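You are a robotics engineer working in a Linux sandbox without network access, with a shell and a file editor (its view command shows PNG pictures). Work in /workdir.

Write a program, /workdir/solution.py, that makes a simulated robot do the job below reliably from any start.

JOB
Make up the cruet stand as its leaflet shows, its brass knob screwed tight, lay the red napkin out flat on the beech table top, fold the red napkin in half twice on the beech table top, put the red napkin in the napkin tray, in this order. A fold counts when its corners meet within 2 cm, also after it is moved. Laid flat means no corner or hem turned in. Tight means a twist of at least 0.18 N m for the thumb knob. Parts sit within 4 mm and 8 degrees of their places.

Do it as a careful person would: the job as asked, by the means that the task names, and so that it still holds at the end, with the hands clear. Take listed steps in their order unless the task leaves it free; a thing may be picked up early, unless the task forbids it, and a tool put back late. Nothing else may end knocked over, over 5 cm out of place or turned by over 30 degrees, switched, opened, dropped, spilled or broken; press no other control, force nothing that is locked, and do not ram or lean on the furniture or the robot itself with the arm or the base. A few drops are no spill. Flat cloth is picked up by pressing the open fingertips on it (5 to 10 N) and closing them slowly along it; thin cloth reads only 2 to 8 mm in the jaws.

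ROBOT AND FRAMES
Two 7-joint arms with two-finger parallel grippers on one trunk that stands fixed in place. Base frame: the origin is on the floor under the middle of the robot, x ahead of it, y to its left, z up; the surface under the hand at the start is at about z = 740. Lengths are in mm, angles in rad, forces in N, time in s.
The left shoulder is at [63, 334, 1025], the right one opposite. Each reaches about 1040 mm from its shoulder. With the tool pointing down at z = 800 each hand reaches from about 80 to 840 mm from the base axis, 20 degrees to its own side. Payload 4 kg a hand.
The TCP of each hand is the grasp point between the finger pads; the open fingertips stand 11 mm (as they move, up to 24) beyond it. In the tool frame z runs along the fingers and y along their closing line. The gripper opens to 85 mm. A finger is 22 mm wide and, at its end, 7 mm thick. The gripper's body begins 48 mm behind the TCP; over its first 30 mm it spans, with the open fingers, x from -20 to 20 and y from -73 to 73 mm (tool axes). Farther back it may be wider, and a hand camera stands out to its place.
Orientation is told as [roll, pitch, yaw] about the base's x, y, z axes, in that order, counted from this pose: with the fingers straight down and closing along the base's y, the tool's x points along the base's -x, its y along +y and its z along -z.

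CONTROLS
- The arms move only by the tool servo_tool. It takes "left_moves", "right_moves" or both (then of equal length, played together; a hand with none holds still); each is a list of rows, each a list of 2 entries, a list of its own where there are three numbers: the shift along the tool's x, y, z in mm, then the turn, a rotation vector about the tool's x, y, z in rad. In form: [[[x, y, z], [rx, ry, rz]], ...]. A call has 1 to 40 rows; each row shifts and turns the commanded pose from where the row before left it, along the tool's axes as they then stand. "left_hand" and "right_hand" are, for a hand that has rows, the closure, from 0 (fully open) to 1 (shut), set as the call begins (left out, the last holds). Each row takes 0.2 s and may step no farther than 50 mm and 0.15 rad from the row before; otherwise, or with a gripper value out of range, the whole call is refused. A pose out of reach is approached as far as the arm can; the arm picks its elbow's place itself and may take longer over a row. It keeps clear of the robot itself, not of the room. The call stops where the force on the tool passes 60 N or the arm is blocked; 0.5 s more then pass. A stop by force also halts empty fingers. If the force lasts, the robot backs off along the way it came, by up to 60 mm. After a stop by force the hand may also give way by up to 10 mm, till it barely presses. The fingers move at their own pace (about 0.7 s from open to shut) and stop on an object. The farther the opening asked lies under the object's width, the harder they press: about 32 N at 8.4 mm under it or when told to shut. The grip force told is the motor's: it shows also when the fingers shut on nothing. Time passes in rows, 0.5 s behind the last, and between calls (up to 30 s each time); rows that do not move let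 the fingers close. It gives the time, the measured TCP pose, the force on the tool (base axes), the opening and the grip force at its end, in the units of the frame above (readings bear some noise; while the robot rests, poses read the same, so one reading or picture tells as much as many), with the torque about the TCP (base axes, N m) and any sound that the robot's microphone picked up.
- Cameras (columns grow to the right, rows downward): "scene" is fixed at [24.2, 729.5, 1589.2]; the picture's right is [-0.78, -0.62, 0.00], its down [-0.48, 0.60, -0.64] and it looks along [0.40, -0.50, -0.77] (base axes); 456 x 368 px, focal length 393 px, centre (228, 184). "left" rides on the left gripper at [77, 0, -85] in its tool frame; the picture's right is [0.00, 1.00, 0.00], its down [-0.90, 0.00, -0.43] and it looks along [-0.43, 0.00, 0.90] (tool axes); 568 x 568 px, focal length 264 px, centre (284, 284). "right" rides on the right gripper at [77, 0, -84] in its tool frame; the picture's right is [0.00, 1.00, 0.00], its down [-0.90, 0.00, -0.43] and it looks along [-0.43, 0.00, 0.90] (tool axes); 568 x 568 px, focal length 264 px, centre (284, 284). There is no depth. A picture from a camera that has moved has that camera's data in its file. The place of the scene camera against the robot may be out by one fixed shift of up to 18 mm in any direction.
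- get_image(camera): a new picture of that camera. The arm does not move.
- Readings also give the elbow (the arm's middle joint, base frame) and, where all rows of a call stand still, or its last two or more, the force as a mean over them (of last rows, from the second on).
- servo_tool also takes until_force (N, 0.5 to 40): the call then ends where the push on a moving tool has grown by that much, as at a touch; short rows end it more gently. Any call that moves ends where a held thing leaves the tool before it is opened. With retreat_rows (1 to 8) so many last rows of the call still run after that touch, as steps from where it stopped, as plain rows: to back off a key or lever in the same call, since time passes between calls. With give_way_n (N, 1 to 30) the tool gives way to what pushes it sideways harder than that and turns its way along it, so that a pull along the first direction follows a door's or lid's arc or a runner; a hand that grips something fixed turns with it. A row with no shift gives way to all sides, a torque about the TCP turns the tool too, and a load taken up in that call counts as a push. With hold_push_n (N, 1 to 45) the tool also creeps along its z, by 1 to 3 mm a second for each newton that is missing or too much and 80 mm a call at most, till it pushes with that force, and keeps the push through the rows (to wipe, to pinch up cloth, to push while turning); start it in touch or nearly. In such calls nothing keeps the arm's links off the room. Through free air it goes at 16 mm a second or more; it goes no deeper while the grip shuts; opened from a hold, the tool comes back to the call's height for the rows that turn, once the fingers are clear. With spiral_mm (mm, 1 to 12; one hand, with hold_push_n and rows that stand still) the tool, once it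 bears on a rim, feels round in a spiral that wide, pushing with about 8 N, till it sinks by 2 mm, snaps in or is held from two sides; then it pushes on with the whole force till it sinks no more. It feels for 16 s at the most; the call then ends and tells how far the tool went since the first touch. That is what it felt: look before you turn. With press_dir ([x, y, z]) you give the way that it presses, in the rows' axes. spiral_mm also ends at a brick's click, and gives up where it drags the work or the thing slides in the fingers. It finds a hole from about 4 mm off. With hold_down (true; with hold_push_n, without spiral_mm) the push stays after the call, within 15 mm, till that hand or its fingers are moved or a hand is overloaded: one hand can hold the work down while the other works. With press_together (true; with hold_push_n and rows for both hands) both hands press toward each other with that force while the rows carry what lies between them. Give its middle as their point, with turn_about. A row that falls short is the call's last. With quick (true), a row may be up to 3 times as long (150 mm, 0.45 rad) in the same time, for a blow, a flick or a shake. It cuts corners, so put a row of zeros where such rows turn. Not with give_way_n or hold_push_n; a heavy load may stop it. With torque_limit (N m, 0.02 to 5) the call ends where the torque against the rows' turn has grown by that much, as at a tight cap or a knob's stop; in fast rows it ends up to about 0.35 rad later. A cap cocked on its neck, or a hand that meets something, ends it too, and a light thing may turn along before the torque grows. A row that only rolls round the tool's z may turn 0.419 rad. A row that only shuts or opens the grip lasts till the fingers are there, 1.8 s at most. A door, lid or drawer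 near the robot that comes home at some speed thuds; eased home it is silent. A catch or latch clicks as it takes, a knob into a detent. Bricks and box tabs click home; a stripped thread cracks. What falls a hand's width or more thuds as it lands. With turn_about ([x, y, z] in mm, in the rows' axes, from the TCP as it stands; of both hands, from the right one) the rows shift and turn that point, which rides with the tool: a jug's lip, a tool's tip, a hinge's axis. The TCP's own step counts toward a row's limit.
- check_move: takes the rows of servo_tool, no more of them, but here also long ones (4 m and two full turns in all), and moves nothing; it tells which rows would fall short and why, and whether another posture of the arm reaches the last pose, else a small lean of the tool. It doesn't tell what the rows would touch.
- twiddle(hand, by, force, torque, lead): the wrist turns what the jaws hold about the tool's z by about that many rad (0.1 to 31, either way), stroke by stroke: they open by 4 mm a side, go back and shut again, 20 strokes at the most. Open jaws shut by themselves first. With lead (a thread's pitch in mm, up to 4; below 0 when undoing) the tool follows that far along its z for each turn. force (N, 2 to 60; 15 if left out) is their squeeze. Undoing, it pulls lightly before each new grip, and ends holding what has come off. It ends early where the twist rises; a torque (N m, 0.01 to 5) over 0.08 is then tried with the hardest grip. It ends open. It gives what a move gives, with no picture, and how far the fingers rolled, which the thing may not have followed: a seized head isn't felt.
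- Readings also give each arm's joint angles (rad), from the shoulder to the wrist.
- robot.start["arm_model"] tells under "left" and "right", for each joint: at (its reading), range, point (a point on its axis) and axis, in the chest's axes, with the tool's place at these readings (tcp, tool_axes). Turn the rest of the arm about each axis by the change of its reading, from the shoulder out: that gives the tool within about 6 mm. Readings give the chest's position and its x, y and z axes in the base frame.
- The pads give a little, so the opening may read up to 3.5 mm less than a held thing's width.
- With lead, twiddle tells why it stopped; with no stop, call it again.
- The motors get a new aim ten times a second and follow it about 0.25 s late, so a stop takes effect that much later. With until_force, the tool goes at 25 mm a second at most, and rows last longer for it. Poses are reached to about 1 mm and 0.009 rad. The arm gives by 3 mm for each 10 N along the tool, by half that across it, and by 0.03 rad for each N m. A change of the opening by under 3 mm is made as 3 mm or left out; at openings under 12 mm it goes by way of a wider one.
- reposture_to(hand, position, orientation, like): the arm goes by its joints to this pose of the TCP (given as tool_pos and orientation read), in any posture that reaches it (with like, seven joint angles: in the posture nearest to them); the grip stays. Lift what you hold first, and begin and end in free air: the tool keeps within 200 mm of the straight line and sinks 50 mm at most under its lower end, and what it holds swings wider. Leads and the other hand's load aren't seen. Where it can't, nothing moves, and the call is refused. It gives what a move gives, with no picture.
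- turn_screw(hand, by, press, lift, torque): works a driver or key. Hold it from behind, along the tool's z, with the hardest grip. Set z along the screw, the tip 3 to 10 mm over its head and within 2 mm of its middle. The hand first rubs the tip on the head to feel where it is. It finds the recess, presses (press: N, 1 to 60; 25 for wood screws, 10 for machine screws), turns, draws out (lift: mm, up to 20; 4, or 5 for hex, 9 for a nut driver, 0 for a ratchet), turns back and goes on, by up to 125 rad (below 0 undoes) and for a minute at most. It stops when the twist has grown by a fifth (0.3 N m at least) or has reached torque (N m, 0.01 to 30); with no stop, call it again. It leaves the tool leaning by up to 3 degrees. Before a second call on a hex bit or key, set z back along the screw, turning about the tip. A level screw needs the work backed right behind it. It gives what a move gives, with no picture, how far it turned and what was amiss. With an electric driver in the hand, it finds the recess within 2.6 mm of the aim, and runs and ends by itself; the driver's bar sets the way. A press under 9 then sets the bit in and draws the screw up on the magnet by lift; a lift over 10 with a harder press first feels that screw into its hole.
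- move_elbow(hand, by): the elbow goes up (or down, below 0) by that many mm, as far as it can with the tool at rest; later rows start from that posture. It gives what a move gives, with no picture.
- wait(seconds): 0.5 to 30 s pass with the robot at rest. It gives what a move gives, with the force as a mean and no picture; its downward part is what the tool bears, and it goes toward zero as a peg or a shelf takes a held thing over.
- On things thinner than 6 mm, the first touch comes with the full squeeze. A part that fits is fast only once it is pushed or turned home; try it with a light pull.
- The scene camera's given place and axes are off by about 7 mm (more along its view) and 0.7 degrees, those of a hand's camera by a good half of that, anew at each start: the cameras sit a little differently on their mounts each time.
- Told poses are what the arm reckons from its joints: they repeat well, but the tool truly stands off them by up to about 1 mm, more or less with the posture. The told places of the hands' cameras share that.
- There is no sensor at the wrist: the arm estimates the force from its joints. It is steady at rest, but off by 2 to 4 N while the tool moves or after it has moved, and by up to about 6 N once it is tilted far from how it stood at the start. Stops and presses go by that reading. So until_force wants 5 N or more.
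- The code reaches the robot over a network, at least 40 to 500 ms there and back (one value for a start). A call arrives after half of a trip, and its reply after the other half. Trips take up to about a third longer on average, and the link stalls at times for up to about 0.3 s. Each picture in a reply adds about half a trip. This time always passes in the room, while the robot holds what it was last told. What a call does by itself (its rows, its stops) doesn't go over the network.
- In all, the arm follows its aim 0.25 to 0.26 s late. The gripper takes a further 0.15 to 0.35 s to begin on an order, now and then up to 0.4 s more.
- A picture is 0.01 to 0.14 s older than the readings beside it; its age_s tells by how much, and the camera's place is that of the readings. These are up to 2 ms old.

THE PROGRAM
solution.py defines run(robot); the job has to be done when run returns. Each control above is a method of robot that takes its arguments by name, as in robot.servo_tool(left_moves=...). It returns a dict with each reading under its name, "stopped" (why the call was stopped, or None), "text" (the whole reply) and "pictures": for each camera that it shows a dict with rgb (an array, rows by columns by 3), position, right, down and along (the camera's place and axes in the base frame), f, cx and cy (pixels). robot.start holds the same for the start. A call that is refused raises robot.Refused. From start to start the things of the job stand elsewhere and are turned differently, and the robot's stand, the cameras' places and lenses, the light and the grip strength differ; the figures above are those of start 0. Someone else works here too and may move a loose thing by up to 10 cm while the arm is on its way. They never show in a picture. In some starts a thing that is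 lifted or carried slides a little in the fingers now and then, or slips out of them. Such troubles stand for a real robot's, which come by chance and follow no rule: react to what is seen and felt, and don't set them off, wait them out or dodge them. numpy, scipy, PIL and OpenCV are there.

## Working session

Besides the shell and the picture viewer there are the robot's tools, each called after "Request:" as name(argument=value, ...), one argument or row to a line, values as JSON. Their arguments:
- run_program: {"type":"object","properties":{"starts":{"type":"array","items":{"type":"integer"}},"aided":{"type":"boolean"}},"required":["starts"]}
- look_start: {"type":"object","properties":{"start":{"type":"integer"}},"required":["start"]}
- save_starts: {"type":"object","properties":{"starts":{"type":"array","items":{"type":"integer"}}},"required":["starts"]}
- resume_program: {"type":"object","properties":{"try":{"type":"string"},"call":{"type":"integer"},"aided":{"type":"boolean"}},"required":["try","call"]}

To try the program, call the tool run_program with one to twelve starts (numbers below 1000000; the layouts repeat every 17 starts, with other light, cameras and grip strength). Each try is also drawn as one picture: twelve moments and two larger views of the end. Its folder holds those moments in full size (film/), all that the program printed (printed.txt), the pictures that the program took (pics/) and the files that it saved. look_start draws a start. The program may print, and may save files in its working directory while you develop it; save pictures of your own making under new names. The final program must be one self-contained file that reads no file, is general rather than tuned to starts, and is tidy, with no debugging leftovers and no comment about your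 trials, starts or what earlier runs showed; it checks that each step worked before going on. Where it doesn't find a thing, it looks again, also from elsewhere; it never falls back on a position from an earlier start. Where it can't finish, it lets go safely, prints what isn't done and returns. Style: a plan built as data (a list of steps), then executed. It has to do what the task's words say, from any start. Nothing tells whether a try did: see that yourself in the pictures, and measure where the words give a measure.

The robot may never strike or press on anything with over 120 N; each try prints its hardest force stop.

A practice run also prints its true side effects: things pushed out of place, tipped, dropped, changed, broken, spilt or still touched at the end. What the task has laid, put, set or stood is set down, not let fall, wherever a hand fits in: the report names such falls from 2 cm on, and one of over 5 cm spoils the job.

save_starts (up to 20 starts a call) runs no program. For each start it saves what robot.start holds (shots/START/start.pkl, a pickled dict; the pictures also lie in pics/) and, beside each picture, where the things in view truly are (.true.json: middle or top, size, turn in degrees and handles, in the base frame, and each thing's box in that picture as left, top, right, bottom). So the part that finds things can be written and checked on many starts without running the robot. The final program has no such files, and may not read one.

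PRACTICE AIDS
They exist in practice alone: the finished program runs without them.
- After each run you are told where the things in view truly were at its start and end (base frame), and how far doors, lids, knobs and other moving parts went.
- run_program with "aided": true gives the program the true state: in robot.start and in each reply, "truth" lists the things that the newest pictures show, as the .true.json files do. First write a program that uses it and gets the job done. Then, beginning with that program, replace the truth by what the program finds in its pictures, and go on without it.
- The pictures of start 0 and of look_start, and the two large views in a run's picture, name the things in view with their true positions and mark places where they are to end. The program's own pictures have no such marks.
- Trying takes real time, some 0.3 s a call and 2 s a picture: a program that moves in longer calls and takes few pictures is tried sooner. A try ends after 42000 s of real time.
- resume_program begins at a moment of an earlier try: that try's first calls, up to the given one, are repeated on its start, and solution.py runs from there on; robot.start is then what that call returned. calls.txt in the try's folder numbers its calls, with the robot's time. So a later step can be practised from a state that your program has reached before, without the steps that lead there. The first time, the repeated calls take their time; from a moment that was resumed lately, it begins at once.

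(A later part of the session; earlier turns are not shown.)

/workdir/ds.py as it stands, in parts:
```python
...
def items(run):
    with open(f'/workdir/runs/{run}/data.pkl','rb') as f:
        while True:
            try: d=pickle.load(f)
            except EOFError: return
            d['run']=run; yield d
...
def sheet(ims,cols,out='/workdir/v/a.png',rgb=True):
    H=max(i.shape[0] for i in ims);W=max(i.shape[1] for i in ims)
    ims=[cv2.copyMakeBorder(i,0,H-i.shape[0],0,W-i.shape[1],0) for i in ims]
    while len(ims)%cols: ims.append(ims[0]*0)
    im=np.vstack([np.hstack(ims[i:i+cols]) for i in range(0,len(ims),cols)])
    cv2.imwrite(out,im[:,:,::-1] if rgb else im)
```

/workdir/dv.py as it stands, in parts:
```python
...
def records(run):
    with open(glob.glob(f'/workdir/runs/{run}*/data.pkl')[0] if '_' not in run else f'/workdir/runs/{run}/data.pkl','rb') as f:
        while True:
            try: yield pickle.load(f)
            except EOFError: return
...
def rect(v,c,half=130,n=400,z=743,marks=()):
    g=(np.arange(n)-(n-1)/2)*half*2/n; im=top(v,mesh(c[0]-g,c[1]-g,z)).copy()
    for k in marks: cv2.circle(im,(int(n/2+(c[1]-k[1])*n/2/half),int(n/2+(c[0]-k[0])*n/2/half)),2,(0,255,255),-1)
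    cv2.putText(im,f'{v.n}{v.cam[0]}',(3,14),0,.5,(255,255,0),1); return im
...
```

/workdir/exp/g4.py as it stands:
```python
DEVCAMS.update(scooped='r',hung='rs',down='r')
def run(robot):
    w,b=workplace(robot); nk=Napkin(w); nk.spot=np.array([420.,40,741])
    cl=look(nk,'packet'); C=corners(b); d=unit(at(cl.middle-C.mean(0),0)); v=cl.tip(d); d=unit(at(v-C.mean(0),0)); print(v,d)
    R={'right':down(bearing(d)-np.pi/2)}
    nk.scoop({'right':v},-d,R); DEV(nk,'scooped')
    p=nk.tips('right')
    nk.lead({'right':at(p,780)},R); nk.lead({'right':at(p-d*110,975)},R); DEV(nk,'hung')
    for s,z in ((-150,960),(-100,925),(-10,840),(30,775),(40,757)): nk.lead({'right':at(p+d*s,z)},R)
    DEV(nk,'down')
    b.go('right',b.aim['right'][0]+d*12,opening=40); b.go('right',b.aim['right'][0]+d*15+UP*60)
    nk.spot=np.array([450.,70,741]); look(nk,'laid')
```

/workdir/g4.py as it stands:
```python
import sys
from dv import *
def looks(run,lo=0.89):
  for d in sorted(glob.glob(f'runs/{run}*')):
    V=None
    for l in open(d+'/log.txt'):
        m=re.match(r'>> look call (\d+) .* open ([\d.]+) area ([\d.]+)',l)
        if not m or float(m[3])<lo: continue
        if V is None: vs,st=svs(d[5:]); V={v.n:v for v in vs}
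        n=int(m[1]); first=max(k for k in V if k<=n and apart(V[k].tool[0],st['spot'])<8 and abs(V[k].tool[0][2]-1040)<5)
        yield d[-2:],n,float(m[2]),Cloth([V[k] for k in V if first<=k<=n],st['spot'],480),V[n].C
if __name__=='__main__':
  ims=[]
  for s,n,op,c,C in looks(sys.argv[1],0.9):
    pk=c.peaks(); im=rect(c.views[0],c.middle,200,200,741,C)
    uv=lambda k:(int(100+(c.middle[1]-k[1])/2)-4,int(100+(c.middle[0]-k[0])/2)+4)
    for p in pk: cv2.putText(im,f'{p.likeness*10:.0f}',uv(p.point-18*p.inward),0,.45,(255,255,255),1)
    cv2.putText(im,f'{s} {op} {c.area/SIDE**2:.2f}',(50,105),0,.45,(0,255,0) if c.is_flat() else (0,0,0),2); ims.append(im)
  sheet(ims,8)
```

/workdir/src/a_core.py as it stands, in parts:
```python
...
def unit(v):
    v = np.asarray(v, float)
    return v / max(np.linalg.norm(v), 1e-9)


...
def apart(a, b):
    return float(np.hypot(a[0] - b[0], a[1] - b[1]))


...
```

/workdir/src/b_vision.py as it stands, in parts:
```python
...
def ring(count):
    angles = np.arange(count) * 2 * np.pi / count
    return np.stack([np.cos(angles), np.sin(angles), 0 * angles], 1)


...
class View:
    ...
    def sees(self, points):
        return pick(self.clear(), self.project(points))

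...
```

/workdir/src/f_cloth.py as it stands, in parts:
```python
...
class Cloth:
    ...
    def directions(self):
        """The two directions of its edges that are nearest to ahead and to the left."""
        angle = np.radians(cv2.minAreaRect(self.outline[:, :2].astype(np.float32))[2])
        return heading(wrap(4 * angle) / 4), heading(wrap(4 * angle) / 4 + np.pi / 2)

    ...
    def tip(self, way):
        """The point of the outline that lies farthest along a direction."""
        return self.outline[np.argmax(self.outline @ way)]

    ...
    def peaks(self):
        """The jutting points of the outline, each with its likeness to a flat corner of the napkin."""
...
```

View /workdir/v/a.png

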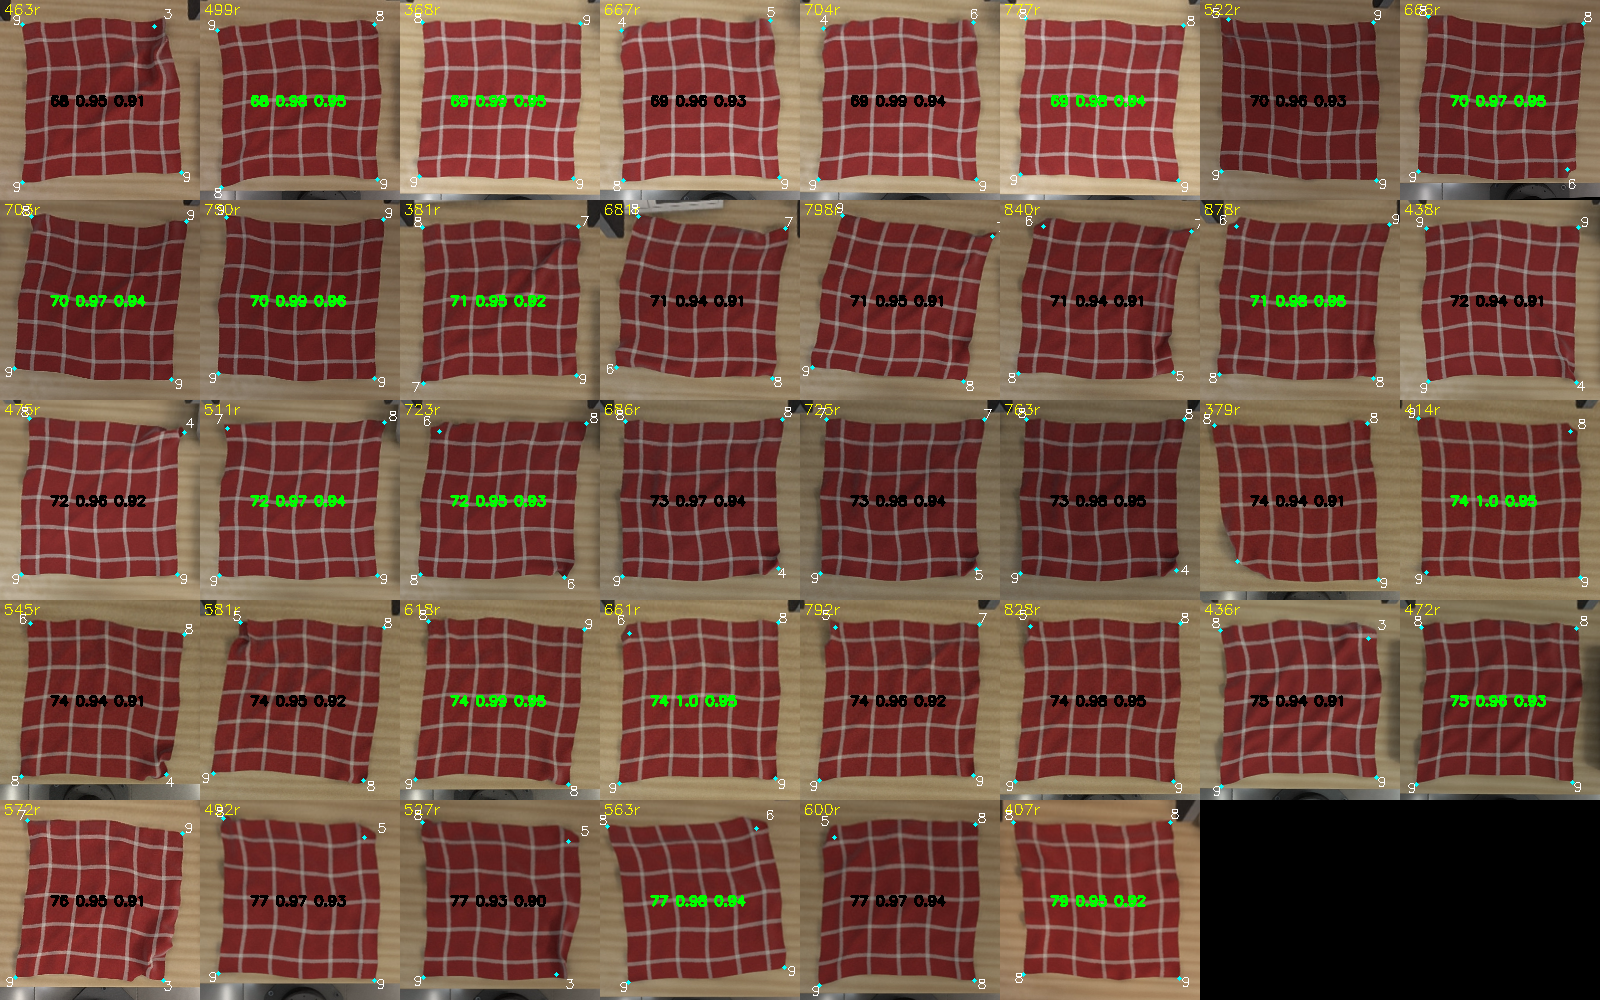

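```bash
cd /workdir; cat > g5.py <<'E'
from g4 import *
rows=[]
for s,n,op,c,C in looks(sys.argv[1],0.9):
    a,le=c.directions(); pk=c.peaks(); P=c.plane[c.mask]
    for s1,s2 in itertools.product((1,-1),repeat=2):
        dg=unit(s1*a+s2*le); t=c.tip(dg); i=np.argmin(np.linalg.norm(C-t,axis=1))
        blunt=np.sum((t-P)@dg<10); lk=max([p.likeness for p in pk if apart(p.point,t)<30],default=0)
        v=max(c.views,key=lambda v:np.mean(v.sees(t+20*ring(6))))
        im=rect(v,t-22*dg,42,130,741,[C[i]]); im=np.clip(im.astype(np.float32)**.8*3.3,0,255).astype(np.uint8)
        cv2.putText(im,f'{s} c{i} L{lk*10:.0f} b{blunt}',(2,125),0,.42,(0,255,0),1); rows.append((blunt,lk,(t-C[i])@dg,im))
rows.sort(key=lambda r:-r[0])
print([(int(r[0]),int(r[2])) for r in rows])
sheet([r[3] for r in rows if r[0]>150 or r[1]<0.66 or r[2]>5],12)
E
python3 g5.py 143 | tr -d ' '
```

```text
[(403,-2),(327,-5),(319,10),(305,11),(288,-4),(285,-4),(277,11),(277,-1),(275,0),(263,10),(263,17),(261,20),(257,20),(252,1),(243,-6),(241,18),(238,-6),(228,-4),(225,13),(214,5),(211,0),(209,19),(207,0),(204,-4),(200,0),(198,2),(198,0),(195,-2),(191,-2),(187,16),(187,-1),(186,-4),(186,-1),(180,-2),(179,-1),(175,0),(175,-2),(174,-7),(172,-2),(171,-2),(170,-2),(170,-4),(168,-4),(168,-3),(168,2),(167,-4),(167,-2),(166,-1),(166,-2),(165,-2),(164,0),(164,-2),(164,-5),(162,-2),(161,0),(160,0),(159,-2),(158,-1),(158,-2),(158,-2),(158,-4),(158,-1),(157,0),(157,-3),(157,-2),(156,-5),(155,-2),(154,0),(154,-5),(153,0),(153,0),(152,2),(152,-3),(151,-3),(151,-2),(150,-2),(150,0),(149,-1),(149,-1),(149,-1),(149,-3),(148,0),(146,-2),(146,0),(146,-4),(145,-3),(144,-2),(144,-3),(144,-1),(144,-1),(144,0),(144,-1),(144,0),(144,-3),(143,-2),(143,-3),(142,-4),(141,0),(141,-2),(140,0),(140,-2),(139,-2),(139,0),(138,-2),(138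,-2),(137,-1),(135,-3),(134,-2),(134,-2),(133,0),(133,-1),(133,0),(132,-3),(132,9),(132,0),(132,-1),(131,-1),(131,0),(130,0),(129,-2),(129,3),(128,1),(128,-3),(128,-1),(127,20),(127,0),(126,10),(126,-2),(125,0),(124,0),(124,-1),(124,-2),(122,1),(122,7),(122,-3),(122,-1),(121,-2),(120,0),(119,-1),(115,-4),(111,2),(111,0),(111,14),(111,14),(110,0),(108,0),(107,0),(106,5),(105,2),(102,0),(98,0),(59,-3)]
```

View /workdir/v/a.png

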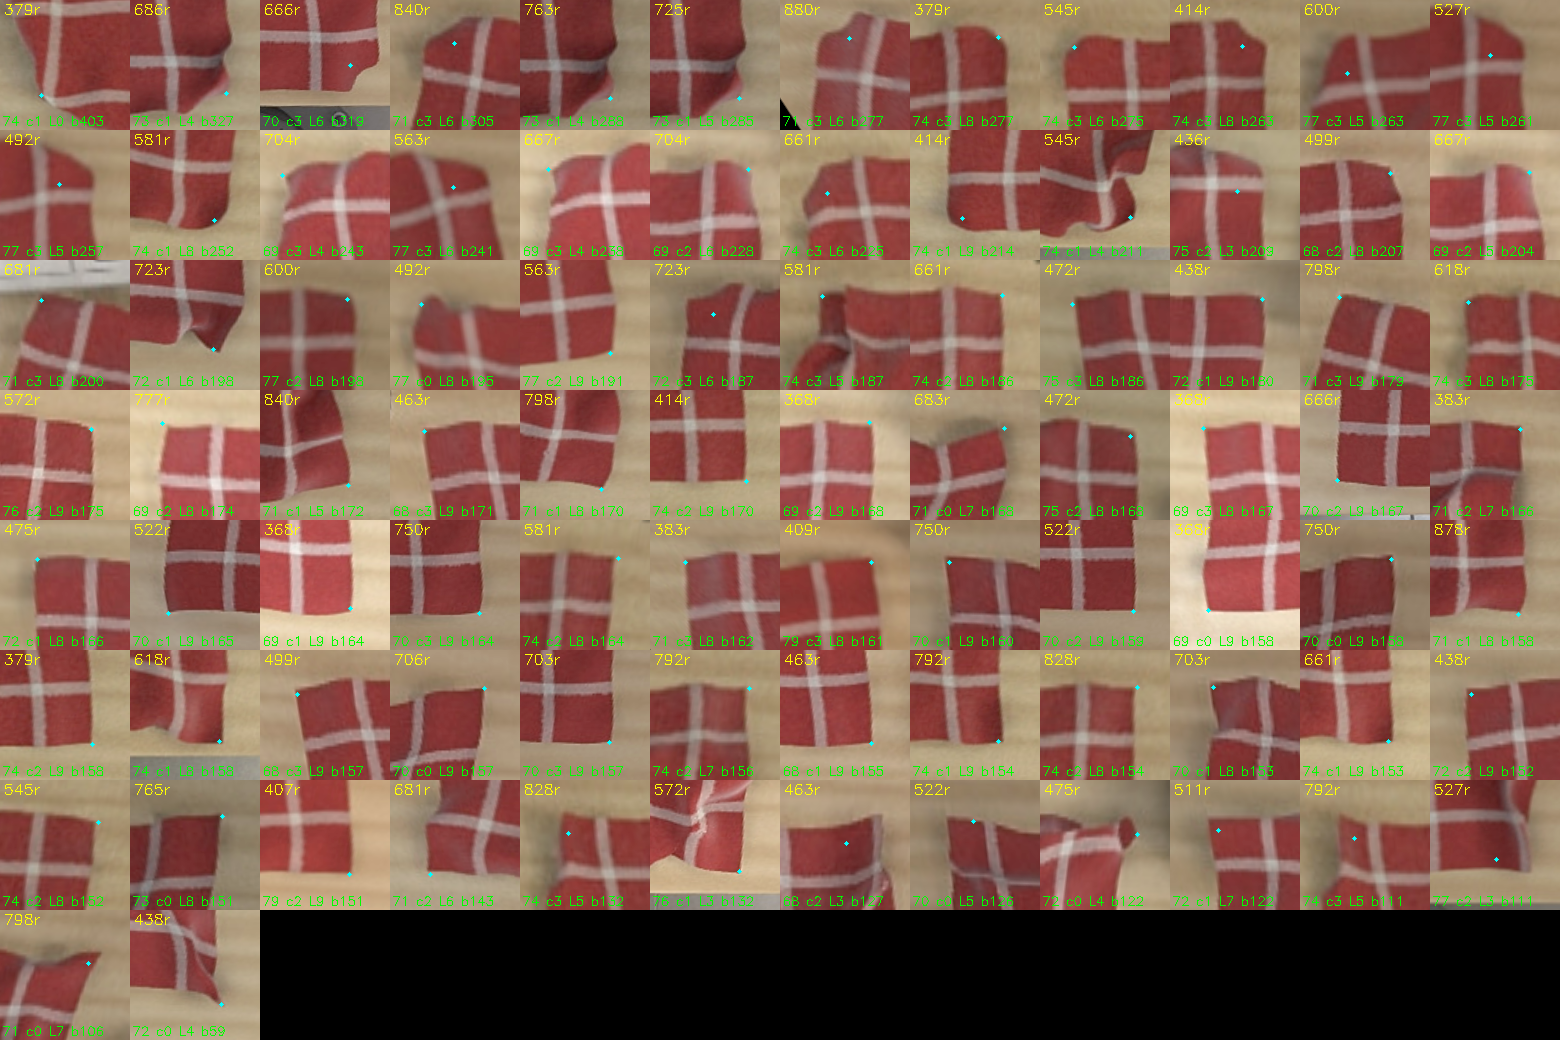

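```bash
cd /workdir; grep -n "def \|^class " src/e_cruet.py; grep -h '^==\|^!!\|^>>' runs/143_start78/log.txt | head -30; cat runs/143_start78/printed.txt | head; sed -n '/def stand_up/,/def start_knob/p' src/e_cruet.py | head -150
```

```text
12:class Cruet:
17:    def __init__(self, place):
24:    def survey(self):
51:    def search(self, views, shape, near=None):
53:        def allowed(points):
71:    def views_around(self, point, height):
76:    def examine(self, shape):
99:    def home(self, shape):
105:    def fitted_parts(self):
108:    def look_at_stand(self):
118:    def is_home(self, views, shape):
125:    def obstacles(self, without):
130:    def rate(self, poses, opening, cloud):
144:    def grip_pose(self, part, axes):
152:    def grip_from_above(self, part, leans=(0.0,), rises=(0.0,)):
166:    def tipping(self, part, way, cloud):
174:    def tipping_ways(self, spot):
178:    def best_tipping(self, part):
190:    def free_spots(self, cloud, here):
207:    def in_hand(self):
211:    def hold(self, part):
215:    def check_width(self, shape):
219:    def hover(self, part, grip, then=()):
222:    def pick_up(self, part, grip):
245:    def draw_in(self):
256:    def carry(self, position, axes):
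264:    def release(self):
271:    def touch_down(self, lowest, highest, force=6):
281:    def set_down(self, spot, axes):
290:    def put_aside(self):
297:            def worth(option):
307:    def fetch(self, shape):
335:    def pose_over(self, foot, axes):
339:    def present(self, shape, entry):
344:        def worth(yaw):
369:    def insert(self, shape, entry):
382:    def fit(self, shape):
393:    def knob_height(self):
402:    def twist_knob(self, by, torque=KNOB_TORQUES[0]):
408:    def start_knob(self):
421:    def tighten_knob(self):
437:    def move_stand(self, spot):
458:    def stand_spots(self):
470:    def bring_stand_in_reach(self):
473:        def stretch(middle):
482:    def clear_stand_away(self):
491:    def check(self):
499:    def let_go(self):
== STEP find the cruet stand and its parts 0
== STEP put the post over the rod 18
== STEP start the knob on the thread 53
!! FAILED start the knob on the thread 199 the thumb knob would not stand upright
== STEP start the knob on the thread 204
!! FAILED start the knob on the thread 364 the thumb knob would not stand upright
== STEP start the knob on the thread 369
!! FAILED start the knob on the thread 548 the thumb knob would not stand upright
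>> == cruet done 1 real 19 min
Trouble with 'start the knob on the thread': the thumb knob would not stand upright
Trouble with 'start the knob on the thread': the thumb knob would not stand upright
Trouble with 'start the knob on the thread': the thumb knob would not stand upright
Not done: start the knob on the thread; screw the knob down; bring the wells within reach; put the rice vinegar cruet in its well; put the sesame oil cruet in its well; put the pepper shaker in its well; put the salt shaker in its well; make room on the beech top; make sure the knob is tight; check the cruet stand; find the tray and the basket
```

```bash
cd /workdir; sed -n '76,98p;130,334p' src/e_cruet.py; python3 - <<'E'
from dv import *
last=None
for r in records('143_start78'):
    t=[t for t in r['truth'] or [] if t['name']=='thumb knob']
    if t and r['n']<380:
        s=str({k:v for k,v in t[0].items() if k not in('name','box','size')})
        if s!=last: print(r['n'],s[:170])
        last=s
E
```

```text
    def examine(self, shape):
        """Find a loose part and take a close look at it."""
        for _ in range(5):
            if shape not in self.loose:
                self.survey()
            rough = self.loose.pop(shape, None)
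            if rough is None:
                continue
            views = self.views_around(rough.middle, CLEAR + 14)
            found = self.search(views, shape, near=rough.middle)
            if found and apart(found.middle, rough.middle) < 30:
                part = study_part(views, found)
                if shape is KNOB and part.toppled and not part.inverted and part.axis @ rough.axis < 0:
                    part = Part(shape, part.middle, -part.swing, part.score)
                if part.score > 0.35 and min(part.shows_in([view]) for view in views) > 0.1:
                    self.loose[shape] = part
                    return part
                self.mirages.append(found)
            elif found:
                self.loose[shape] = found
        self.mirages = []
        raise Failed(f"the {shape.name} was not found")

    def rate(self, poses, opening, cloud):
        """How good these poses are for the hand, by room around it, reach and wrist; below 0 is no good."""
        arm, worth, wrist = self.body.arms[self.hand], [], []
        for index, (position, axes) in enumerate(poses):
            near = cloud[np.linalg.norm(cloud - position, axis=1) < 330]
            room = clearance(position, axes, opening, near) if len(near) else np.inf
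            if room < 1.5 or arm.stretch(position, axes) > 0.99:
                return -1.0
            joints, miss = self.body.foresee(self.hand, poses[:index + 1])
            worth.append(20 + min(room, 12) - min(miss, 30) - 30 * max(abs(joints[5]) - 1.85, 0))
            wrist.append(joints[6])
        winding = abs(wrap((max(wrist) + min(wrist)) / 2)) + np.ptp(wrist) / 2
        return min(worth) - 30 * max(winding - 2.6, 0)

    def grip_pose(self, part, axes):
        """The pose that has a part's gripping place between the pads, with the fingers off the ground."""
        shape = part.shape
        height = shape.height - shape.grip_height if part.inverted else shape.grip_height
        position = part.foot + part.axis * height - PAD * axes[:, 2]
        ground = max(part.middle[2] - shape.half_height(part.tilt), TABLE)
        return at(position, max(position[2], ground + 2.5 + droop(axes, 2 * shape.radius))), axes

    def grip_from_above(self, part, leans=(0.0,), rises=(0.0,)):
        outward = bearing(part.middle - self.body.arms[self.hand].shoulder)
        lying = 0.3 < part.tilt < 2.8
        yaws = bearing(part.axis) + np.add.outer([0, np.pi], [-0.2, 0, 0.2]).ravel() if lying else YAWS
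        cloud, opening = self.obstacles(part.shape), 2 * part.shape.radius + 18
        for lean, rise in itertools.product(leans, rises):
            options = [self.grip_pose(part.moved(UP * rise, np.eye(3)), down(yaw, lean, outward)) for yaw in yaws]
            rated = [(self.rate([pose], opening, cloud) + np.cos(yaw) - 40 * abs(pose[1][2, 1]) * (not lying)
                      - 10 * abs(pose[1][:, 1] @ part.axis) * lying, pose) for yaw, pose in zip(yaws, options)]
            worth, pose = max(rated, key=lambda option: option[0])
            if worth > 5:
                return pose
        return None

    def tipping(self, part, way, cloud):
        """The worth, the grip and the last pose for tipping a part so that its end along `way` comes down."""
        shape = part.shape
        grip = self.grip_pose(part, down(way + np.pi, TIP_LEAN, way))
        swing = turn(np.cross(UP, heading(way)) * np.pi / 2)
        after = (grip[0] + UP * max(shape.grip_height - shape.radius, 3), swing @ grip[1])
        return self.rate([grip, after], 2 * shape.radius + 18, cloud), grip, after

    def tipping_ways(self, spot):
        """The headings in which the arm can tip a thing: about at right angles to its reach."""
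        return bearing(spot - self.body.arms[self.hand].shoulder) + np.array([-1.2, -0.8, -1.6, 1.2, 0.8, 1.6])

    def best_tipping(self, part):
        """Hover over a part ready to tip it where it lies; None if the arm can't do that there."""
        ways = self.tipping_ways(part.middle) if part.inverted else [bearing(-part.axis)]
        cloud = self.obstacles(part.shape)
        options = sorted((self.tipping(part, way, cloud) for way in ways), key=lambda option: -option[0])
        for worth, grip, after in options[:2]:
            if worth > 25:
                self.hover(part, grip, then=[after])
                if self.body.reaches(self.hand, [grip, (grip[0] + 60 * UP, grip[1]), (grip[0] + 60 * UP, after[1]), after]):
                    return grip, after
        return None

    def free_spots(self, cloud, here):
        """A few other places on the table with much room around them, at an easy reach; the best first."""
        table = self.place.table
        spots = mesh(np.arange(table.front + 90, table.leaflet_foot - 80, 20),
                     np.arange(table.left - 520, table.left - 60, 20), TABLE).reshape(-1, 3)
        room = np.linalg.norm(spots[:, None, :2] - cloud[None, ::3, :2], axis=2).min(1)
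        reach = np.linalg.norm((spots - self.body.arms[self.hand].shoulder)[:, :2], axis=1)
        chosen = [here]
        for index in np.argsort(np.maximum(np.abs(reach - 510) - 60, 0) - np.minimum(room, 110)):
            if len(chosen) < 9 and room[index] > 45 and all(apart(spots[index], other) > 55 for other in chosen):
                chosen.append(spots[index])
        if len(chosen) == 1:
            raise Failed("there is no free spot on the table")
        return chosen[1:]

    # ---- handling

    def in_hand(self):
        position, axes = self.body.pose(self.hand)
        return self.held.moved(position, axes)

    def hold(self, part):
        position, axes = self.body.pose(self.hand)
        self.held = part.moved(-axes.T @ position, axes.T)

    def check_width(self, shape):
        if not -8 < self.body.width(self.hand) - 2 * shape.radius < 9:
            raise Failed(f"the {shape.name} is not between the fingers")

    def hover(self, part, grip, then=()):
        self.place.travel(self.hand, *grip, CLEAR + droop(grip[1], 0), opening=2 * part.shape.radius + 18, then=then)

    def pick_up(self, part, grip):
        """Take a part that the hand hovers over."""
        body, place, hand, shape = self.body, self.place, self.hand, part.shape
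        position, axes = grip
        place.lower(hand, position, axes)
        body.settle(hand, position, axes)
        views = [place.look(hand)]
        seen = fit_outline(views, part, np.eye(3), [3, 3, FIXED, FIXED, FIXED])
        sight = np.linspace(views[0].camera()[0], part.middle + 10 * UP, 30)
        hidden = np.linalg.norm(self.obstacles(shape)[:, None] - sight[:-5], axis=2).min() < 8
        if hidden or apart(seen.middle, part.middle) < 2.5:
            seen = part
        if not hidden and (seen.shows_in(views) < 0.15 or apart(seen.middle, part.middle) > 6):
            raise Failed(f"the {shape.name} is no longer where it was")
        body.settle(hand, position + seen.middle - part.middle, axes)
        body.jaws(hand, 0)
        self.check_width(shape)
        del self.loose[shape]
        self.hold(seen)
        self.held = self.held.moved([0, -self.held.middle[1], 0], np.eye(3))
        body.shift(hand, 25 * UP, step=10)
        self.check_width(shape)

    def draw_in(self):
        """Bring a part that was taken near the table's edge farther in, as low as the things around it allow."""
        table, (position, axes) = self.place.table, self.body.aim[self.hand]
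        inward = np.array([max(table.front + 120 - position[0], 0), min(table.left - 110 - position[1], 0), 0])
        cloud, load = self.obstacles(self.held.shape), self.held.cloud()[::4] @ axes.T
        for rise, swing in itertools.product(range(0, 100, 20), (0, 0.5, -0.5)) if np.linalg.norm(inward) > 20 else ():
            way = np.linspace(0, 1, 9)[:, None] * (turn(UP * swing) @ inward) + position + rise * UP
            if all(clearance(point, axes, self.body.width(self.hand), cloud) > 6
                   and spatial.distance.cdist(load + point, cloud).min() > 10 for point in way):
                return self.body.play({self.hand: glide((position, axes), (way[0], axes), 3) + [(p, axes) for p in way[1:]]})

    def carry(self, position, axes):
        """Bring the held part over a position, above all else on the table."""
        if self.body.aim[self.hand][0][2] < CLEAR:
            self.draw_in()
        level = CLEAR + max(np.linalg.norm(self.held.cloud(), axis=1).max(), droop(axes, 0))
        self.place.travel(self.hand, position, axes, level)
        self.check_width(self.held.shape)

    def release(self):
        self.body.jaws(self.hand, 2 * self.held.shape.radius + 14)
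        self.held = None
        position, axes = self.body.aim[self.hand]
        above = at(position, max(position[2] + 15, CLEAR + droop(axes, 0)))
        self.body.go(self.hand, above, self.body.leaning(self.hand, above, axes, 0.99), step=25)

    def touch_down(self, lowest, highest, force=6):
        """Lower the hand till the part bears, which it can between two heights of the TCP; gives the height."""
        height = np.inf
        for _ in range(6):
            touched = self.body.go(self.hand, at(self.body.aim[self.hand][0], lowest), until_force=force)
            before, height = height, self.body.pose(self.hand)[0][2]
            if not touched or height < highest or before - height < 3:
                break
        return height

    def set_down(self, spot, axes):
        """Put the held part on the table at a spot, with the hand in these axes."""
        part = self.held.moved(np.zeros(3), axes)
        position = at(spot, TABLE + part.shape.half_height(part.tilt)) - part.middle
        self.place.lower(self.hand, at(position, min(position[2] + 45, self.body.aim[self.hand][0][2])), axes)
        self.touch_down(position[2] - 12, position[2] + 8)
        self.loose[part.shape] = self.in_hand()
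        self.release()

    def put_aside(self):
        """Take the held part to a free spot; unless it is upright, to one where it can be tipped up."""
        part, axes = self.in_hand(), self.body.aim[self.hand][1]
        shape, cloud = part.shape, self.obstacles(part.shape)
        spots = self.free_spots(cloud, part.middle)
        spot = spots[0]
        if part.toppled:
            def worth(option):
                middles, swings = resting(shape, np.array([[*option[0][:2], option[1] + np.pi]]), TABLE, np.pi / 2)
                return round(self.tipping(Part(shape, middles[0], swings[0]), option[1], cloud)[0])

            spot, way = max(((spot, way) for spot in spots for way in self.tipping_ways(spot)), key=worth)
            if not part.inverted:
                axes = turn(UP * (way - bearing(-part.axis))) @ axes
        self.carry(at(spot - axes @ self.held.middle, CLEAR), axes)
        self.set_down(spot, axes)

    def fetch(self, shape):
        """Get a part upright into the hand, first standing it up or bringing it in reach if need be."""
        for _ in range(7):
            part = self.examine(shape)
            upright = part.tilt < 0.1 and part.score > (0.7 if shape is KNOB else 0.45)
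            grip = self.grip_from_above(part) if upright else None
            if grip:
                self.hover(part, grip)
                return self.pick_up(part, grip)
            tip = self.best_tipping(part) if part.toppled else None
            if tip:
                grip, (_, tipped) = tip
                self.pick_up(part, grip)
                self.body.shift(self.hand, 35 * UP, step=15)
                try:
                    self.body.go(self.hand, self.body.aim[self.hand][0], tipped, swing=0.1)
                except OutOfReach:
                    tipped = grip[1]
                self.set_down(part.middle, tipped)
                continue
            grip = self.grip_from_above(part, leans=(0.0, 0.25, -0.2, 0.5, -0.4), rises=(0, 5, 10))
            if grip is None:
                raise Failed(f"there is no room for the fingers around the {shape.name}")
            self.hover(part, grip)
            self.pick_up(part, grip)
            self.put_aside()
        raise Failed(f"the {shape.name} would not stand upright")

4 {'centre': [353.0, 390.0, 751.0], 'yaw': -68.0, 'tilt': 180, 'foot_top_z': [740.0, 762.0]}
76 {'centre': [490.0, 220.0, 751.0], 'yaw': -66.0, 'tilt': 180, 'foot_top_z': [740.0, 762.0]}
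95 {'centre': [551.0, 361.0, 751.0], 'yaw': -66.0, 'tilt': 180, 'foot_top_z': [740.0, 762.0]}
116 {'centre': [551.0, 360.0, 754.0], 'yaw': -19.0, 'tilt': 90, 'foot_top_z': [734.0, 773.0]}
138 {'centre': [490.0, 221.0, 754.0], 'yaw': -36.0, 'tilt': 90, 'foot_top_z': [734.0, 773.0]}
158 {'centre': [549.0, 361.0, 754.0], 'yaw': -157.0, 'tilt': 90, 'foot_top_z': [734.0, 773.0]}
178 {'centre': [489.0, 219.0, 754.0], 'yaw': -37.0, 'tilt': 90, 'foot_top_z': [734.0, 773.0]}
206 {'centre': [550.0, 361.0, 754.0], 'yaw': -156.0, 'tilt': 90, 'foot_top_z': [734.0, 773.0]}
244 {'centre': [491.0, 222.0, 754.0], 'yaw': 144.0, 'tilt': 90, 'foot_top_z': [734.0, 773.0]}
262 {'centre': [550.0, 360.0, 754.0], 'yaw': 24.0, 'tilt': 90, 'foot_top_z': [734.0, 773.0]}
281 {'centre': [491.0, 221.0, 754.0], 'yaw': 144.0, 'tilt': 90, 'foot_top_z': [734.0, 774.0]}
307 {'centre': [551.0, 360.0, 754.0], 'yaw': 24.0, 'tilt': 90, 'foot_top_z': [734.0, 773.0]}
327 {'centre': [492.0, 222.0, 754.0], 'yaw': 144.0, 'tilt': 90, 'foot_top_z': [734.0, 774.0]}
346 {'centre': [553.0, 359.0, 754.0], 'yaw': 25.0, 'tilt': 90, 'foot_top_z': [734.0, 774.0]}
371 {'centre': [490.0, 220.0, 754.0], 'yaw': 144.0, 'tilt': 90, 'foot_top_z': [734.0, 774.0]}
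```

```bash
cd /workdir; sed -n '/^#14[0-9] /,/^#17[5] /p' runs/143_start78/log.txt | cut -c1-170 | head -36; sed -n '/def untangle/,$p' src/a_core.py; sed -n 1,50p src/d_place.py; python3 - <<'E'
from dv import *
for r in records('143_start78'):
    if r['n'] in (1,2,3,4): print([(t['name'][:8],t.get('centre')) for t in r['truth']])
E
```

```text
#140   pic left [[682.0, -197.0, 759.0], [629.0, -376.0, 756.0], [782.0, -439.0, 757.0], [809.0, -262.0, 757.0]] 0.32
#141 307.8 servo L2 [490.0, 221.9, 904.7] [0.0, 0.0, 0.0] q[1.7, 0.7, 1.1, 2.3] F[0, 0, -3] w85.1 g0.0  [1s] 
#142   pic left [[682.0, -197.0, 759.0], [629.0, -376.0, 756.0], [782.0, -439.0, 757.0], [809.0, -262.0, 757.0]] 0.32
#143 310.4 servo L1 [489.9, 221.6, 913.6] [-0.0, 0.0, 0.0] q[1.7, 0.7, 1.2, 2.3] F[-2, 0, -1] w85.1 g0.1  [1s] 
#144 312.7 servo L7 [489.4, 221.2, 913.8] [0.0, 0.0, 0.9] q[1.7, 0.5, 1.1, 1.5] F[-1, -1, -2] w44.8 g0.0  [1s] 
#145 319.2 servo L8 [488.9, 221.4, 767.7] [0.0, 0.0, 0.9] q[1.8, 0.7, 0.7, 1.3] F[-1, 0, 0] w44.8 g0.2  [4s] 
#146 320.1 servo L1 [488.9, 221.3, 769.2] [0.0, -0.0, 0.9] q[1.8, 0.7, 0.7, 1.3] F[1, -1, 1] w44.8 g0.0  [1s] 
#147 321.1 servo L1 [489.4, 221.9, 768.4] [-0.0, 0.01, 0.9] q[1.8, 0.7, 0.7, 1.4] F[0, -2, 0] w44.8 g0.0  [1s] 
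#148   pic left [[682.0, -197.0, 759.0], [629.0, -376.0, 756.0], [782.0, -439.0, 757.0], [809.0, -262.0, 757.0]] 0.32
#149 322.9 servo L1 [489.4, 221.8, 768.4] [-0.0, 0.01, 0.9] q[1.8, 0.7, 0.7, 1.4] F[0, -1, 0] w27.4 g27.6  [1s] 
#150 324.2 servo L3 [489.8, 221.7, 793.5] [-0.0, 0.01, 0.9] q[1.8, 0.7, 0.8, 1.4] F[-1, 0, -2] w27.4 g28.1  [2s] 
#151 325.9 servo L3 [489.1, 222.3, 916.2] [-0.0, 0.01, 0.9] q[1.7, 0.5, 1.1, 1.5] F[2, 2, -4] w27.4 g28.0  [2s] 
#152 332.9 servo L31 [549.6, 360.0, 915.6] [-0.0, 0.0, -1.15] q[1.6, -0.2, 1.1, -1.8] F[-2, -1, -3] w27.4 g27.6  [9s] 
#153 337.9 servo L6 [549.0, 359.6, 808.8] [-0.0, 0.0, -1.15] q[1.7, -0.2, 0.8, -1.7] F[1, 0, -2] w27.4 g28.0  [6s] 
#154 340.6 servo L2 [549.1, 359.3, 767.3] [-0.0, 0.0, -1.15] q[1.7, -0.2, 0.7, -1.7] F[-1, 2, 2] w27.4 g28.0 stopped in row 2 (left hand): the force on the tool changed b
#155 342.0 servo L1 [549.1, 359.3, 767.3] [-0.0, 0.0, -1.15] q[1.7, -0.2, 0.7, -1.7] F[-1, 1, 2] w40.3 g0.1  [1s] 
#156 343.9 servo L6 [548.1, 359.2, 915.0] [-0.0, 0.0, -1.15] q[1.6, -0.2, 1.1, -1.8] F[1, 2, -1] w40.3 g0.1  [1s] 
#157 346.7 servo L9 [559.5, 283.5, 904.7] [0.0, -0.0, 0.0] q[1.5, -0.3, 1.1, -2.9] F[1, -1, -1] w85.1 g0.0  [2s] 
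#158   pic left [[682.0, -197.0, 759.0], [629.0, -376.0, 756.0], [782.0, -439.0, 757.0], [809.0, -262.0, 757.0]] 0.32
#159 348.6 servo L4 [558.5, 434.4, 904.3] [-0.0, -0.0, 0.0] q[1.5, -0.4, 1.1, -2.6] F[-1, -1, 0] w85.1 g0.0  [1s] 
#160   pic left [[682.0, -197.0, 759.0], [629.0, -376.0, 756.0], [782.0, -439.0, 757.0], [809.0, -262.0, 757.0]] 0.32
#161 350.1 servo L2 [549.1, 359.1, 904.9] [0.0, -0.0, 0.0] q[1.6, -0.4, 1.1, -2.8] F[-2, 0, -1] w85.1 g0.0  [1s] 
#162   pic left [[682.0, -197.0, 759.0], [629.0, -376.0, 756.0], [782.0, -439.0, 757.0], [809.0, -262.0, 757.0]] 0.32
#163 351.9 servo L1 [549.1, 358.8, 915.2] [0.0, -0.0, 0.0] q[1.6, -0.3, 1.1, -2.8] F[0, 0, -2] w85.1 g0.0  [1s] 
#164 354.5 servo L9 [549.7, 359.5, 914.7] [-0.0, -0.0, -1.15] q[1.6, -0.2, 1.0, -1.8] F[-1, -1, 0] w44.5 g0.0  [2s] 
#165 361.1 servo L8 [549.5, 359.7, 766.6] [-0.0, -0.0, -1.15] q[1.7, -0.2, 0.7, -1.7] F[-1, 0, 1] w44.5 g0.0  [4s] 
#166 362.0 servo L1 [549.4, 359.7, 765.6] [0.0, 0.0, -1.16] q[1.7, -0.2, 0.7, -1.7] F[-1, 0, 0] w44.5 g0.0  [1s] 
#167   pic left [[682.0, -197.0, 759.0], [629.0, -376.0, 756.0], [782.0, -439.0, 757.0], [809.0, -262.0, 757.0]] 0.32
#168 364.3 servo L1 [549.3, 359.6, 765.5] [0.0, 0.0, -1.16] q[1.7, -0.2, 0.7, -1.7] F[-1, 1, 1] w27.0 g28.0  [2s] 
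#169 365.8 servo L3 [549.3, 359.2, 791.0] [0.0, 0.0, -1.16] q[1.7, -0.2, 0.7, -1.7] F[0, 1, -1] w27.0 g28.1  [2s] 
#170 369.0 servo L11 [549.9, 330.0, 790.9] [0.0, 0.0, -1.16] q[1.7, -0.2, 0.7, -1.8] F[1, 0, -2] w27.0 g28.0  [3s] 
#171 370.3 servo L3 [548.9, 329.7, 918.9] [0.0, 0.0, -1.16] q[1.6, -0.2, 1.1, -1.8] F[2, 0, -2] w27.0 g27.5  [2s] 
#172 377.1 servo L30 [489.3, 219.7, 918.6] [0.0, 0.0, 0.94] q[1.7, 0.5, 1.1, 1.5] F[1, 1, -1] w27.0 g28.0  [8s] 
#173 382.1 servo L6 [489.2, 219.6, 812.4] [0.0, -0.0, 0.93] q[1.8, 0.6, 0.8, 1.4] F[0, -1, 0] w27.0 g27.9  [6s] 
#174 385.1 servo L2 [488.6, 219.5, 766.1] [0.0, -0.0, 0.93] q[1.9, 0.7, 0.7, 1.3] F[1, -1, 0] w27.0 g27.8 stopped in row 2 (left hand): the force on the tool changed by a
#175 386.4 servo L1 [488.7, 219.5, 766.1] [0.0, -0.0, 0.93] q[1.9, 0.7, 0.7, 1.3] F[1, -1, 0] w40.3 g0.1  [1s] 
    def untangle(self, hand, position, axes):
        """Bring an arm with a joint at its end into a pose by its joints, in a posture like its first."""
        self.call("reposture_to", hand=hand, position=position.tolist(), like=[*self.first_joints[hand][:6].tolist(), 0],
                  orientation=Rotation.from_matrix(axes @ TOOL_DOWN).as_euler("xyz").tolist())
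        self.aim[hand] = self.pose(hand)

    def foresee(self, hand, poses):
        """Joint angles and worst miss if the hand went through these poses by the short way."""
        way, last = [], self.aim[hand]
        for pose in poses:
            way += glide(last, pose, rows_needed(last, pose, 80, swing=0.35))
            last = pose
        return self.arms[hand].follow(self.joints(hand), way)

    def move(self, goals, step=45.0, swing=0.14, unwind=False, then=(), **options):
        """Move hands straight to {hand: (position, axes)}; with `unwind` the wrist may go the long way round."""
        goals = {h: (np.array(p, float), self.aim[h][1] if r is None else r) for h, (p, r) in goals.items()}
        spins = dict.fromkeys(goals, 0)
        if unwind:
            for hand, goal in goals.items():
                joints = np.array([self.foresee(hand, [goal, *then][:n + 1])[0] for n in range(len(then) + 1)])
                winding = joints[:, 6] + 0.85 * joints[:, 4]
                middle = (winding.max() + winding.min()) / 2
                if np.abs(joints[:, 6]).max() > 2.6 and abs(middle) > np.pi + 0.2:
                    arm = self.arms[hand]
                    spins[hand] = -int(np.sign(middle) * np.sign(arm.axes[6] @ arm.tool[:, 2]))
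        count = max(rows_needed(self.aim[h], g, step, spins[h], swing) for h, g in goals.items())
        return self.play({h: glide(self.aim[h], g, count, spins[h]) for h, g in goals.items()}, **options)

    def go(self, hand, position, axes=None, opening=None, **options):
        opening = None if opening is None else {hand: opening}
        return self.move({hand: (position, axes)}, opening=opening, **options)

    def shift(self, hand, by, **options):
        return self.go(hand, self.aim[hand][0] + np.array(by, float), **options)

    def jaws(self, hand, opening, rows=1, **options):
        return self.play({hand: [self.aim[hand]] * rows}, {hand: opening}, **options)

    def leaning(self, hand, position, axes, most=0.97):
        """These axes, with the fingers leaned away from the shoulder as far as it takes to reach a position."""
        arm = self.arms[hand]
        hinge = np.cross(heading(bearing(position - arm.shoulder)), UP)
        leaned = [turn(hinge * lean) @ axes for lean in np.arange(0, 0.9, 0.04)]
        return next((r for r in leaned if arm.stretch(position, r) < most), leaned[-1])

    def settle(self, hand, position, axes, within=0.6):
        """Trim the commanded pose till the measured one is where it should be."""
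        for _ in range(4):
            p, r = self.pose(hand)
            if np.linalg.norm(position - p) < within and np.linalg.norm(rotvec_of(r.T @ axes)) < 0.008:
                break
            aim_p, aim_r = self.aim[hand]
            self.go(hand, aim_p + 0.8 * (position - p), turn(0.8 * rotvec_of(axes @ r.T)) @ aim_r)


# ---------------------------------------------------------------- the workplace

CLEAR = ROD_TOP + 24
PARKED = {"left": np.array([400.0, 420.0, 1080.0]), "right": np.array([400.0, -420.0, 1080.0])}
EASY = {"left": down(0.6), "right": down(-0.6)}


class Workplace:
    """The robot at the table: looking, and crossing the table above all that stands on it."""

    def __init__(self, robot):
        self.body = Body(robot)
        self.eyes = {hand: Eye() for hand in HANDS}
        self.table = None

    def look(self, hand):
        picture = self.body.call("get_image", camera=hand)["pictures"][hand]
        return View(picture, self.eyes[hand], self.body.pose(hand), self.body.width(hand))

    def travel(self, hand, position, axes, level=CLEAR + 14, opening=None, then=()):
        """Cross to above a position; an empty hand that gets stuck on the way is untangled at its home."""
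        try:
            self.cross(hand, position, axes, level, opening, then)
        except OutOfReach:
            if opening is None:
                raise
            here = self.body.aim[hand][0]
            self.body.untangle(hand, at((here + PARKED[hand]) / 2, 1100), down(bearing(axes[:, 1]) - np.pi / 2))
            self.cross(hand, position, axes, level, opening, then)

    def cross(self, hand, position, axes, level, opening, then):
        """Rise to a level and cross to above a position; the hand turns only well back from the leaflet."""
        body = self.body
        here, start_axes = body.aim[hand]
        start, end = at(here, max(here[2], level)), at(position, max(position[2], level))

        def kept_back(point):
            limit = self.table.leaflet_foot - 40 + 0.37 * (point[2] - 900) if self.table else np.inf
            return np.r_[min(point[0], limit), point[1:]] if point[2] < 1040 else point

        for point, wanted, crossing in ((start, start_axes, False), (kept_back(start), start_axes, False),
                                        (kept_back(end), axes, True), (end, axes, False)):
            if crossing or np.linalg.norm(point - body.aim[hand][0]) > 1:
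                body.go(hand, point, body.leaning(hand, point, wanted, 0.985), unwind=crossing,
                        opening=opening if crossing else None, then=[(position, axes), *then])

    def view_from(self, hand, position, axes):
        self.travel(hand, position, axes, opening=FULL_OPENING)
[('cruet st', [633.0, 317.0, 803.0]), ('handle p', [464.0, 329.0, 796.0]), ('salt sha', [339.0, 191.0, 778.0]), ('pepper s', [556.0, 151.0, 778.0]), ('sesame o', [529.0, 69.0, 784.0]), ('rice vin', [448.0, 1.0, 784.0]), ('thumb kn', [353.0, 390.0, 751.0]), ('red napk', [722.0, -320.0, 770.0]), ('beech ta', None), ('napkin t', None), ('napkin t', [458.0, -370.0, 754.0]), ('peg boar', [434.0, 330.0, 755.0]), ('splash c', [423.0, -665.0, 753.0]), ('brass th', [483.0, 731.0, 748.0])]
```

```bash
cd /workdir; sed -n '1,50p;99,129p' src/e_cruet.py; grep -n "^class\|^def \|^[A-Z_]* = " src/c_things.py | head -60; sed -n '/^class Table/,$p' src/b_vision.py | head -30; ls shots
```

```text
# ---------------------------------------------------------------- making up the cruet stand

PAD = 12.0
YAWS = np.radians(np.arange(0, 360, 7.5))
TIP_LEAN = np.radians(62)
THREAD_LEAD = 1.5
KNOB_TORQUES = (0.3, 0.3, 0.3, 0.24, 0.24, 0.22, 0.22)


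class Cruet:
    """The left hand's work on the cruet stand."""

    hand = "left"

    def __init__(self, place):
        self.place, self.body = place, place.body
        self.stand, self.board, self.held = None, np.zeros((0, 3)), None
        self.loose, self.fitted, self.mirages, self.surveys = {}, [], [], 0

    # ---- looking

    def survey(self):
        """Look over the left half of the table from four sides, each time from a little elsewhere."""
        place, eye = self.place, self.place.eyes[self.hand]
        aside = 45 * heading(2.4 * self.surveys) * min(self.surveys, 1)
        self.surveys += 1
        place.park("right")
        views = [place.view_from(self.hand, aside + [x, y, 1090], down(0, lean))
                 for x, y, lean in ((420, 470, 0), (420, 110, 0), (610, 110, 0.2), (610, 470, 0.2))]
        if self.stand is None:
            calibrate(eye, views)
            stand = find_stand(views)
            place.table = Table(views, stand)
            close = [place.view_from(self.hand, at(stand.middle - 20 * heading(yaw), 930), down(yaw))
                     for yaw in (0, 2.1, -2.1)]
            stand = read_wells(close, find_stand(close[-1:]))
            unmoved = [view for view in views + close if fit_stand([view], stand)[1] > 60]
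            self.stand = refine_mount(eye, stand, views, unmoved)
        else:
            self.stand = find_stand(views, self.stand)
        self.loose = {}
        for shape in SHAPES:
            part = None if shape in self.fitted else self.search(views, shape)
            if part:
                self.loose[shape] = part
        if POST in self.loose and self.loose[POST].foot[2] > BOARD_TOP - 4:
            self.board = fit_board(views, self.loose[POST])

    def home(self, shape):
        """A part as it sits when it is fitted."""
        if shape in BOTTLES:
            return Part(shape, self.stand.seat(shape.tint) + UP * shape.height / 2)
        return Part(shape, self.stand.middle + UP * (shape.height / 2 + (POST.height if shape is KNOB else 0)))

    def fitted_parts(self):
        return [self.home(shape) for shape in self.fitted]

    def look_at_stand(self):
        views = self.views_around(self.stand.middle - [25, 0, 0], 950)
        try:
            self.stand = find_stand(views, self.stand)
        except Failed:
            self.survey()
            views = self.views_around(self.stand.middle - [25, 0, 0], 950)
            self.stand = find_stand(views, self.stand)
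        return views

    def is_home(self, views, shape):
        home = self.home(shape)
        part = fit_outline(views, home, np.eye(3), [1, 1, 3, FIXED, FIXED], (5, 3, 2))
        return part.score + 0.4 * part.shows_in(views) > 0.48 and np.linalg.norm(part.middle - home.middle) < 5

    # ---- choosing poses

    def obstacles(self, without):
        parts = [part for part in (*self.loose.values(), *self.fitted_parts()) if part.shape is not without]
        return np.vstack([self.stand.cloud(), self.board, self.place.table.leaflet_cloud()]
                         + [part.cloud() for part in parts])

7:BOARD_TOP = TABLE + 12
8:FIXED = 1e-4
11:class Stand:
46:def fit_stand(views, stand, reaches=(5, 3, 2)):
53:def find_stand(views, last=None):
83:def read_wells(views, stand):
93:def refine_mount(eye, stand, open_views, stand_views):
106:class Shape:
177:def bottle(name, tint, spout):
184:POST = Shape("handle post", [(0, 0, "hole"), (0, 4.4, "brown"), (0, 9.8, "brown"), (88, 9.8, "brown"),
186:KNOB = Shape("thumb knob", [(0, 0, "hole"), (0, 4.2, "yellow"), (0, 12.2, "yellow"), (1, 13.2, "yellow"),
188:BOTTLES = {shape: shape.tint for shape in (
191:SHAPES = (*BOTTLES, POST, KNOB)
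194:class Part:
216:def climb(score, start, steps, rounds):
232:def resting(shape, poses, ground, tilt):
239:def fit_resting(views, shape, near, ground, tilt, reach=16.0, fine=False):
253:def fit_outline(views, part, frame, spread, reaches=(6, 3, 2)):
272:def find_part(views, shape, allowed, grounds, tilts=(0.0, np.pi / 2)):
296:def bore_darkness(views, part):
304:def flutes(views, middle):
312:def study_part(views, rough):
337:def fit_board(views, post):
357:class Table:
0
1
10
11
12
13
14
15
16
2
3
4
5
6
7
8
9
```

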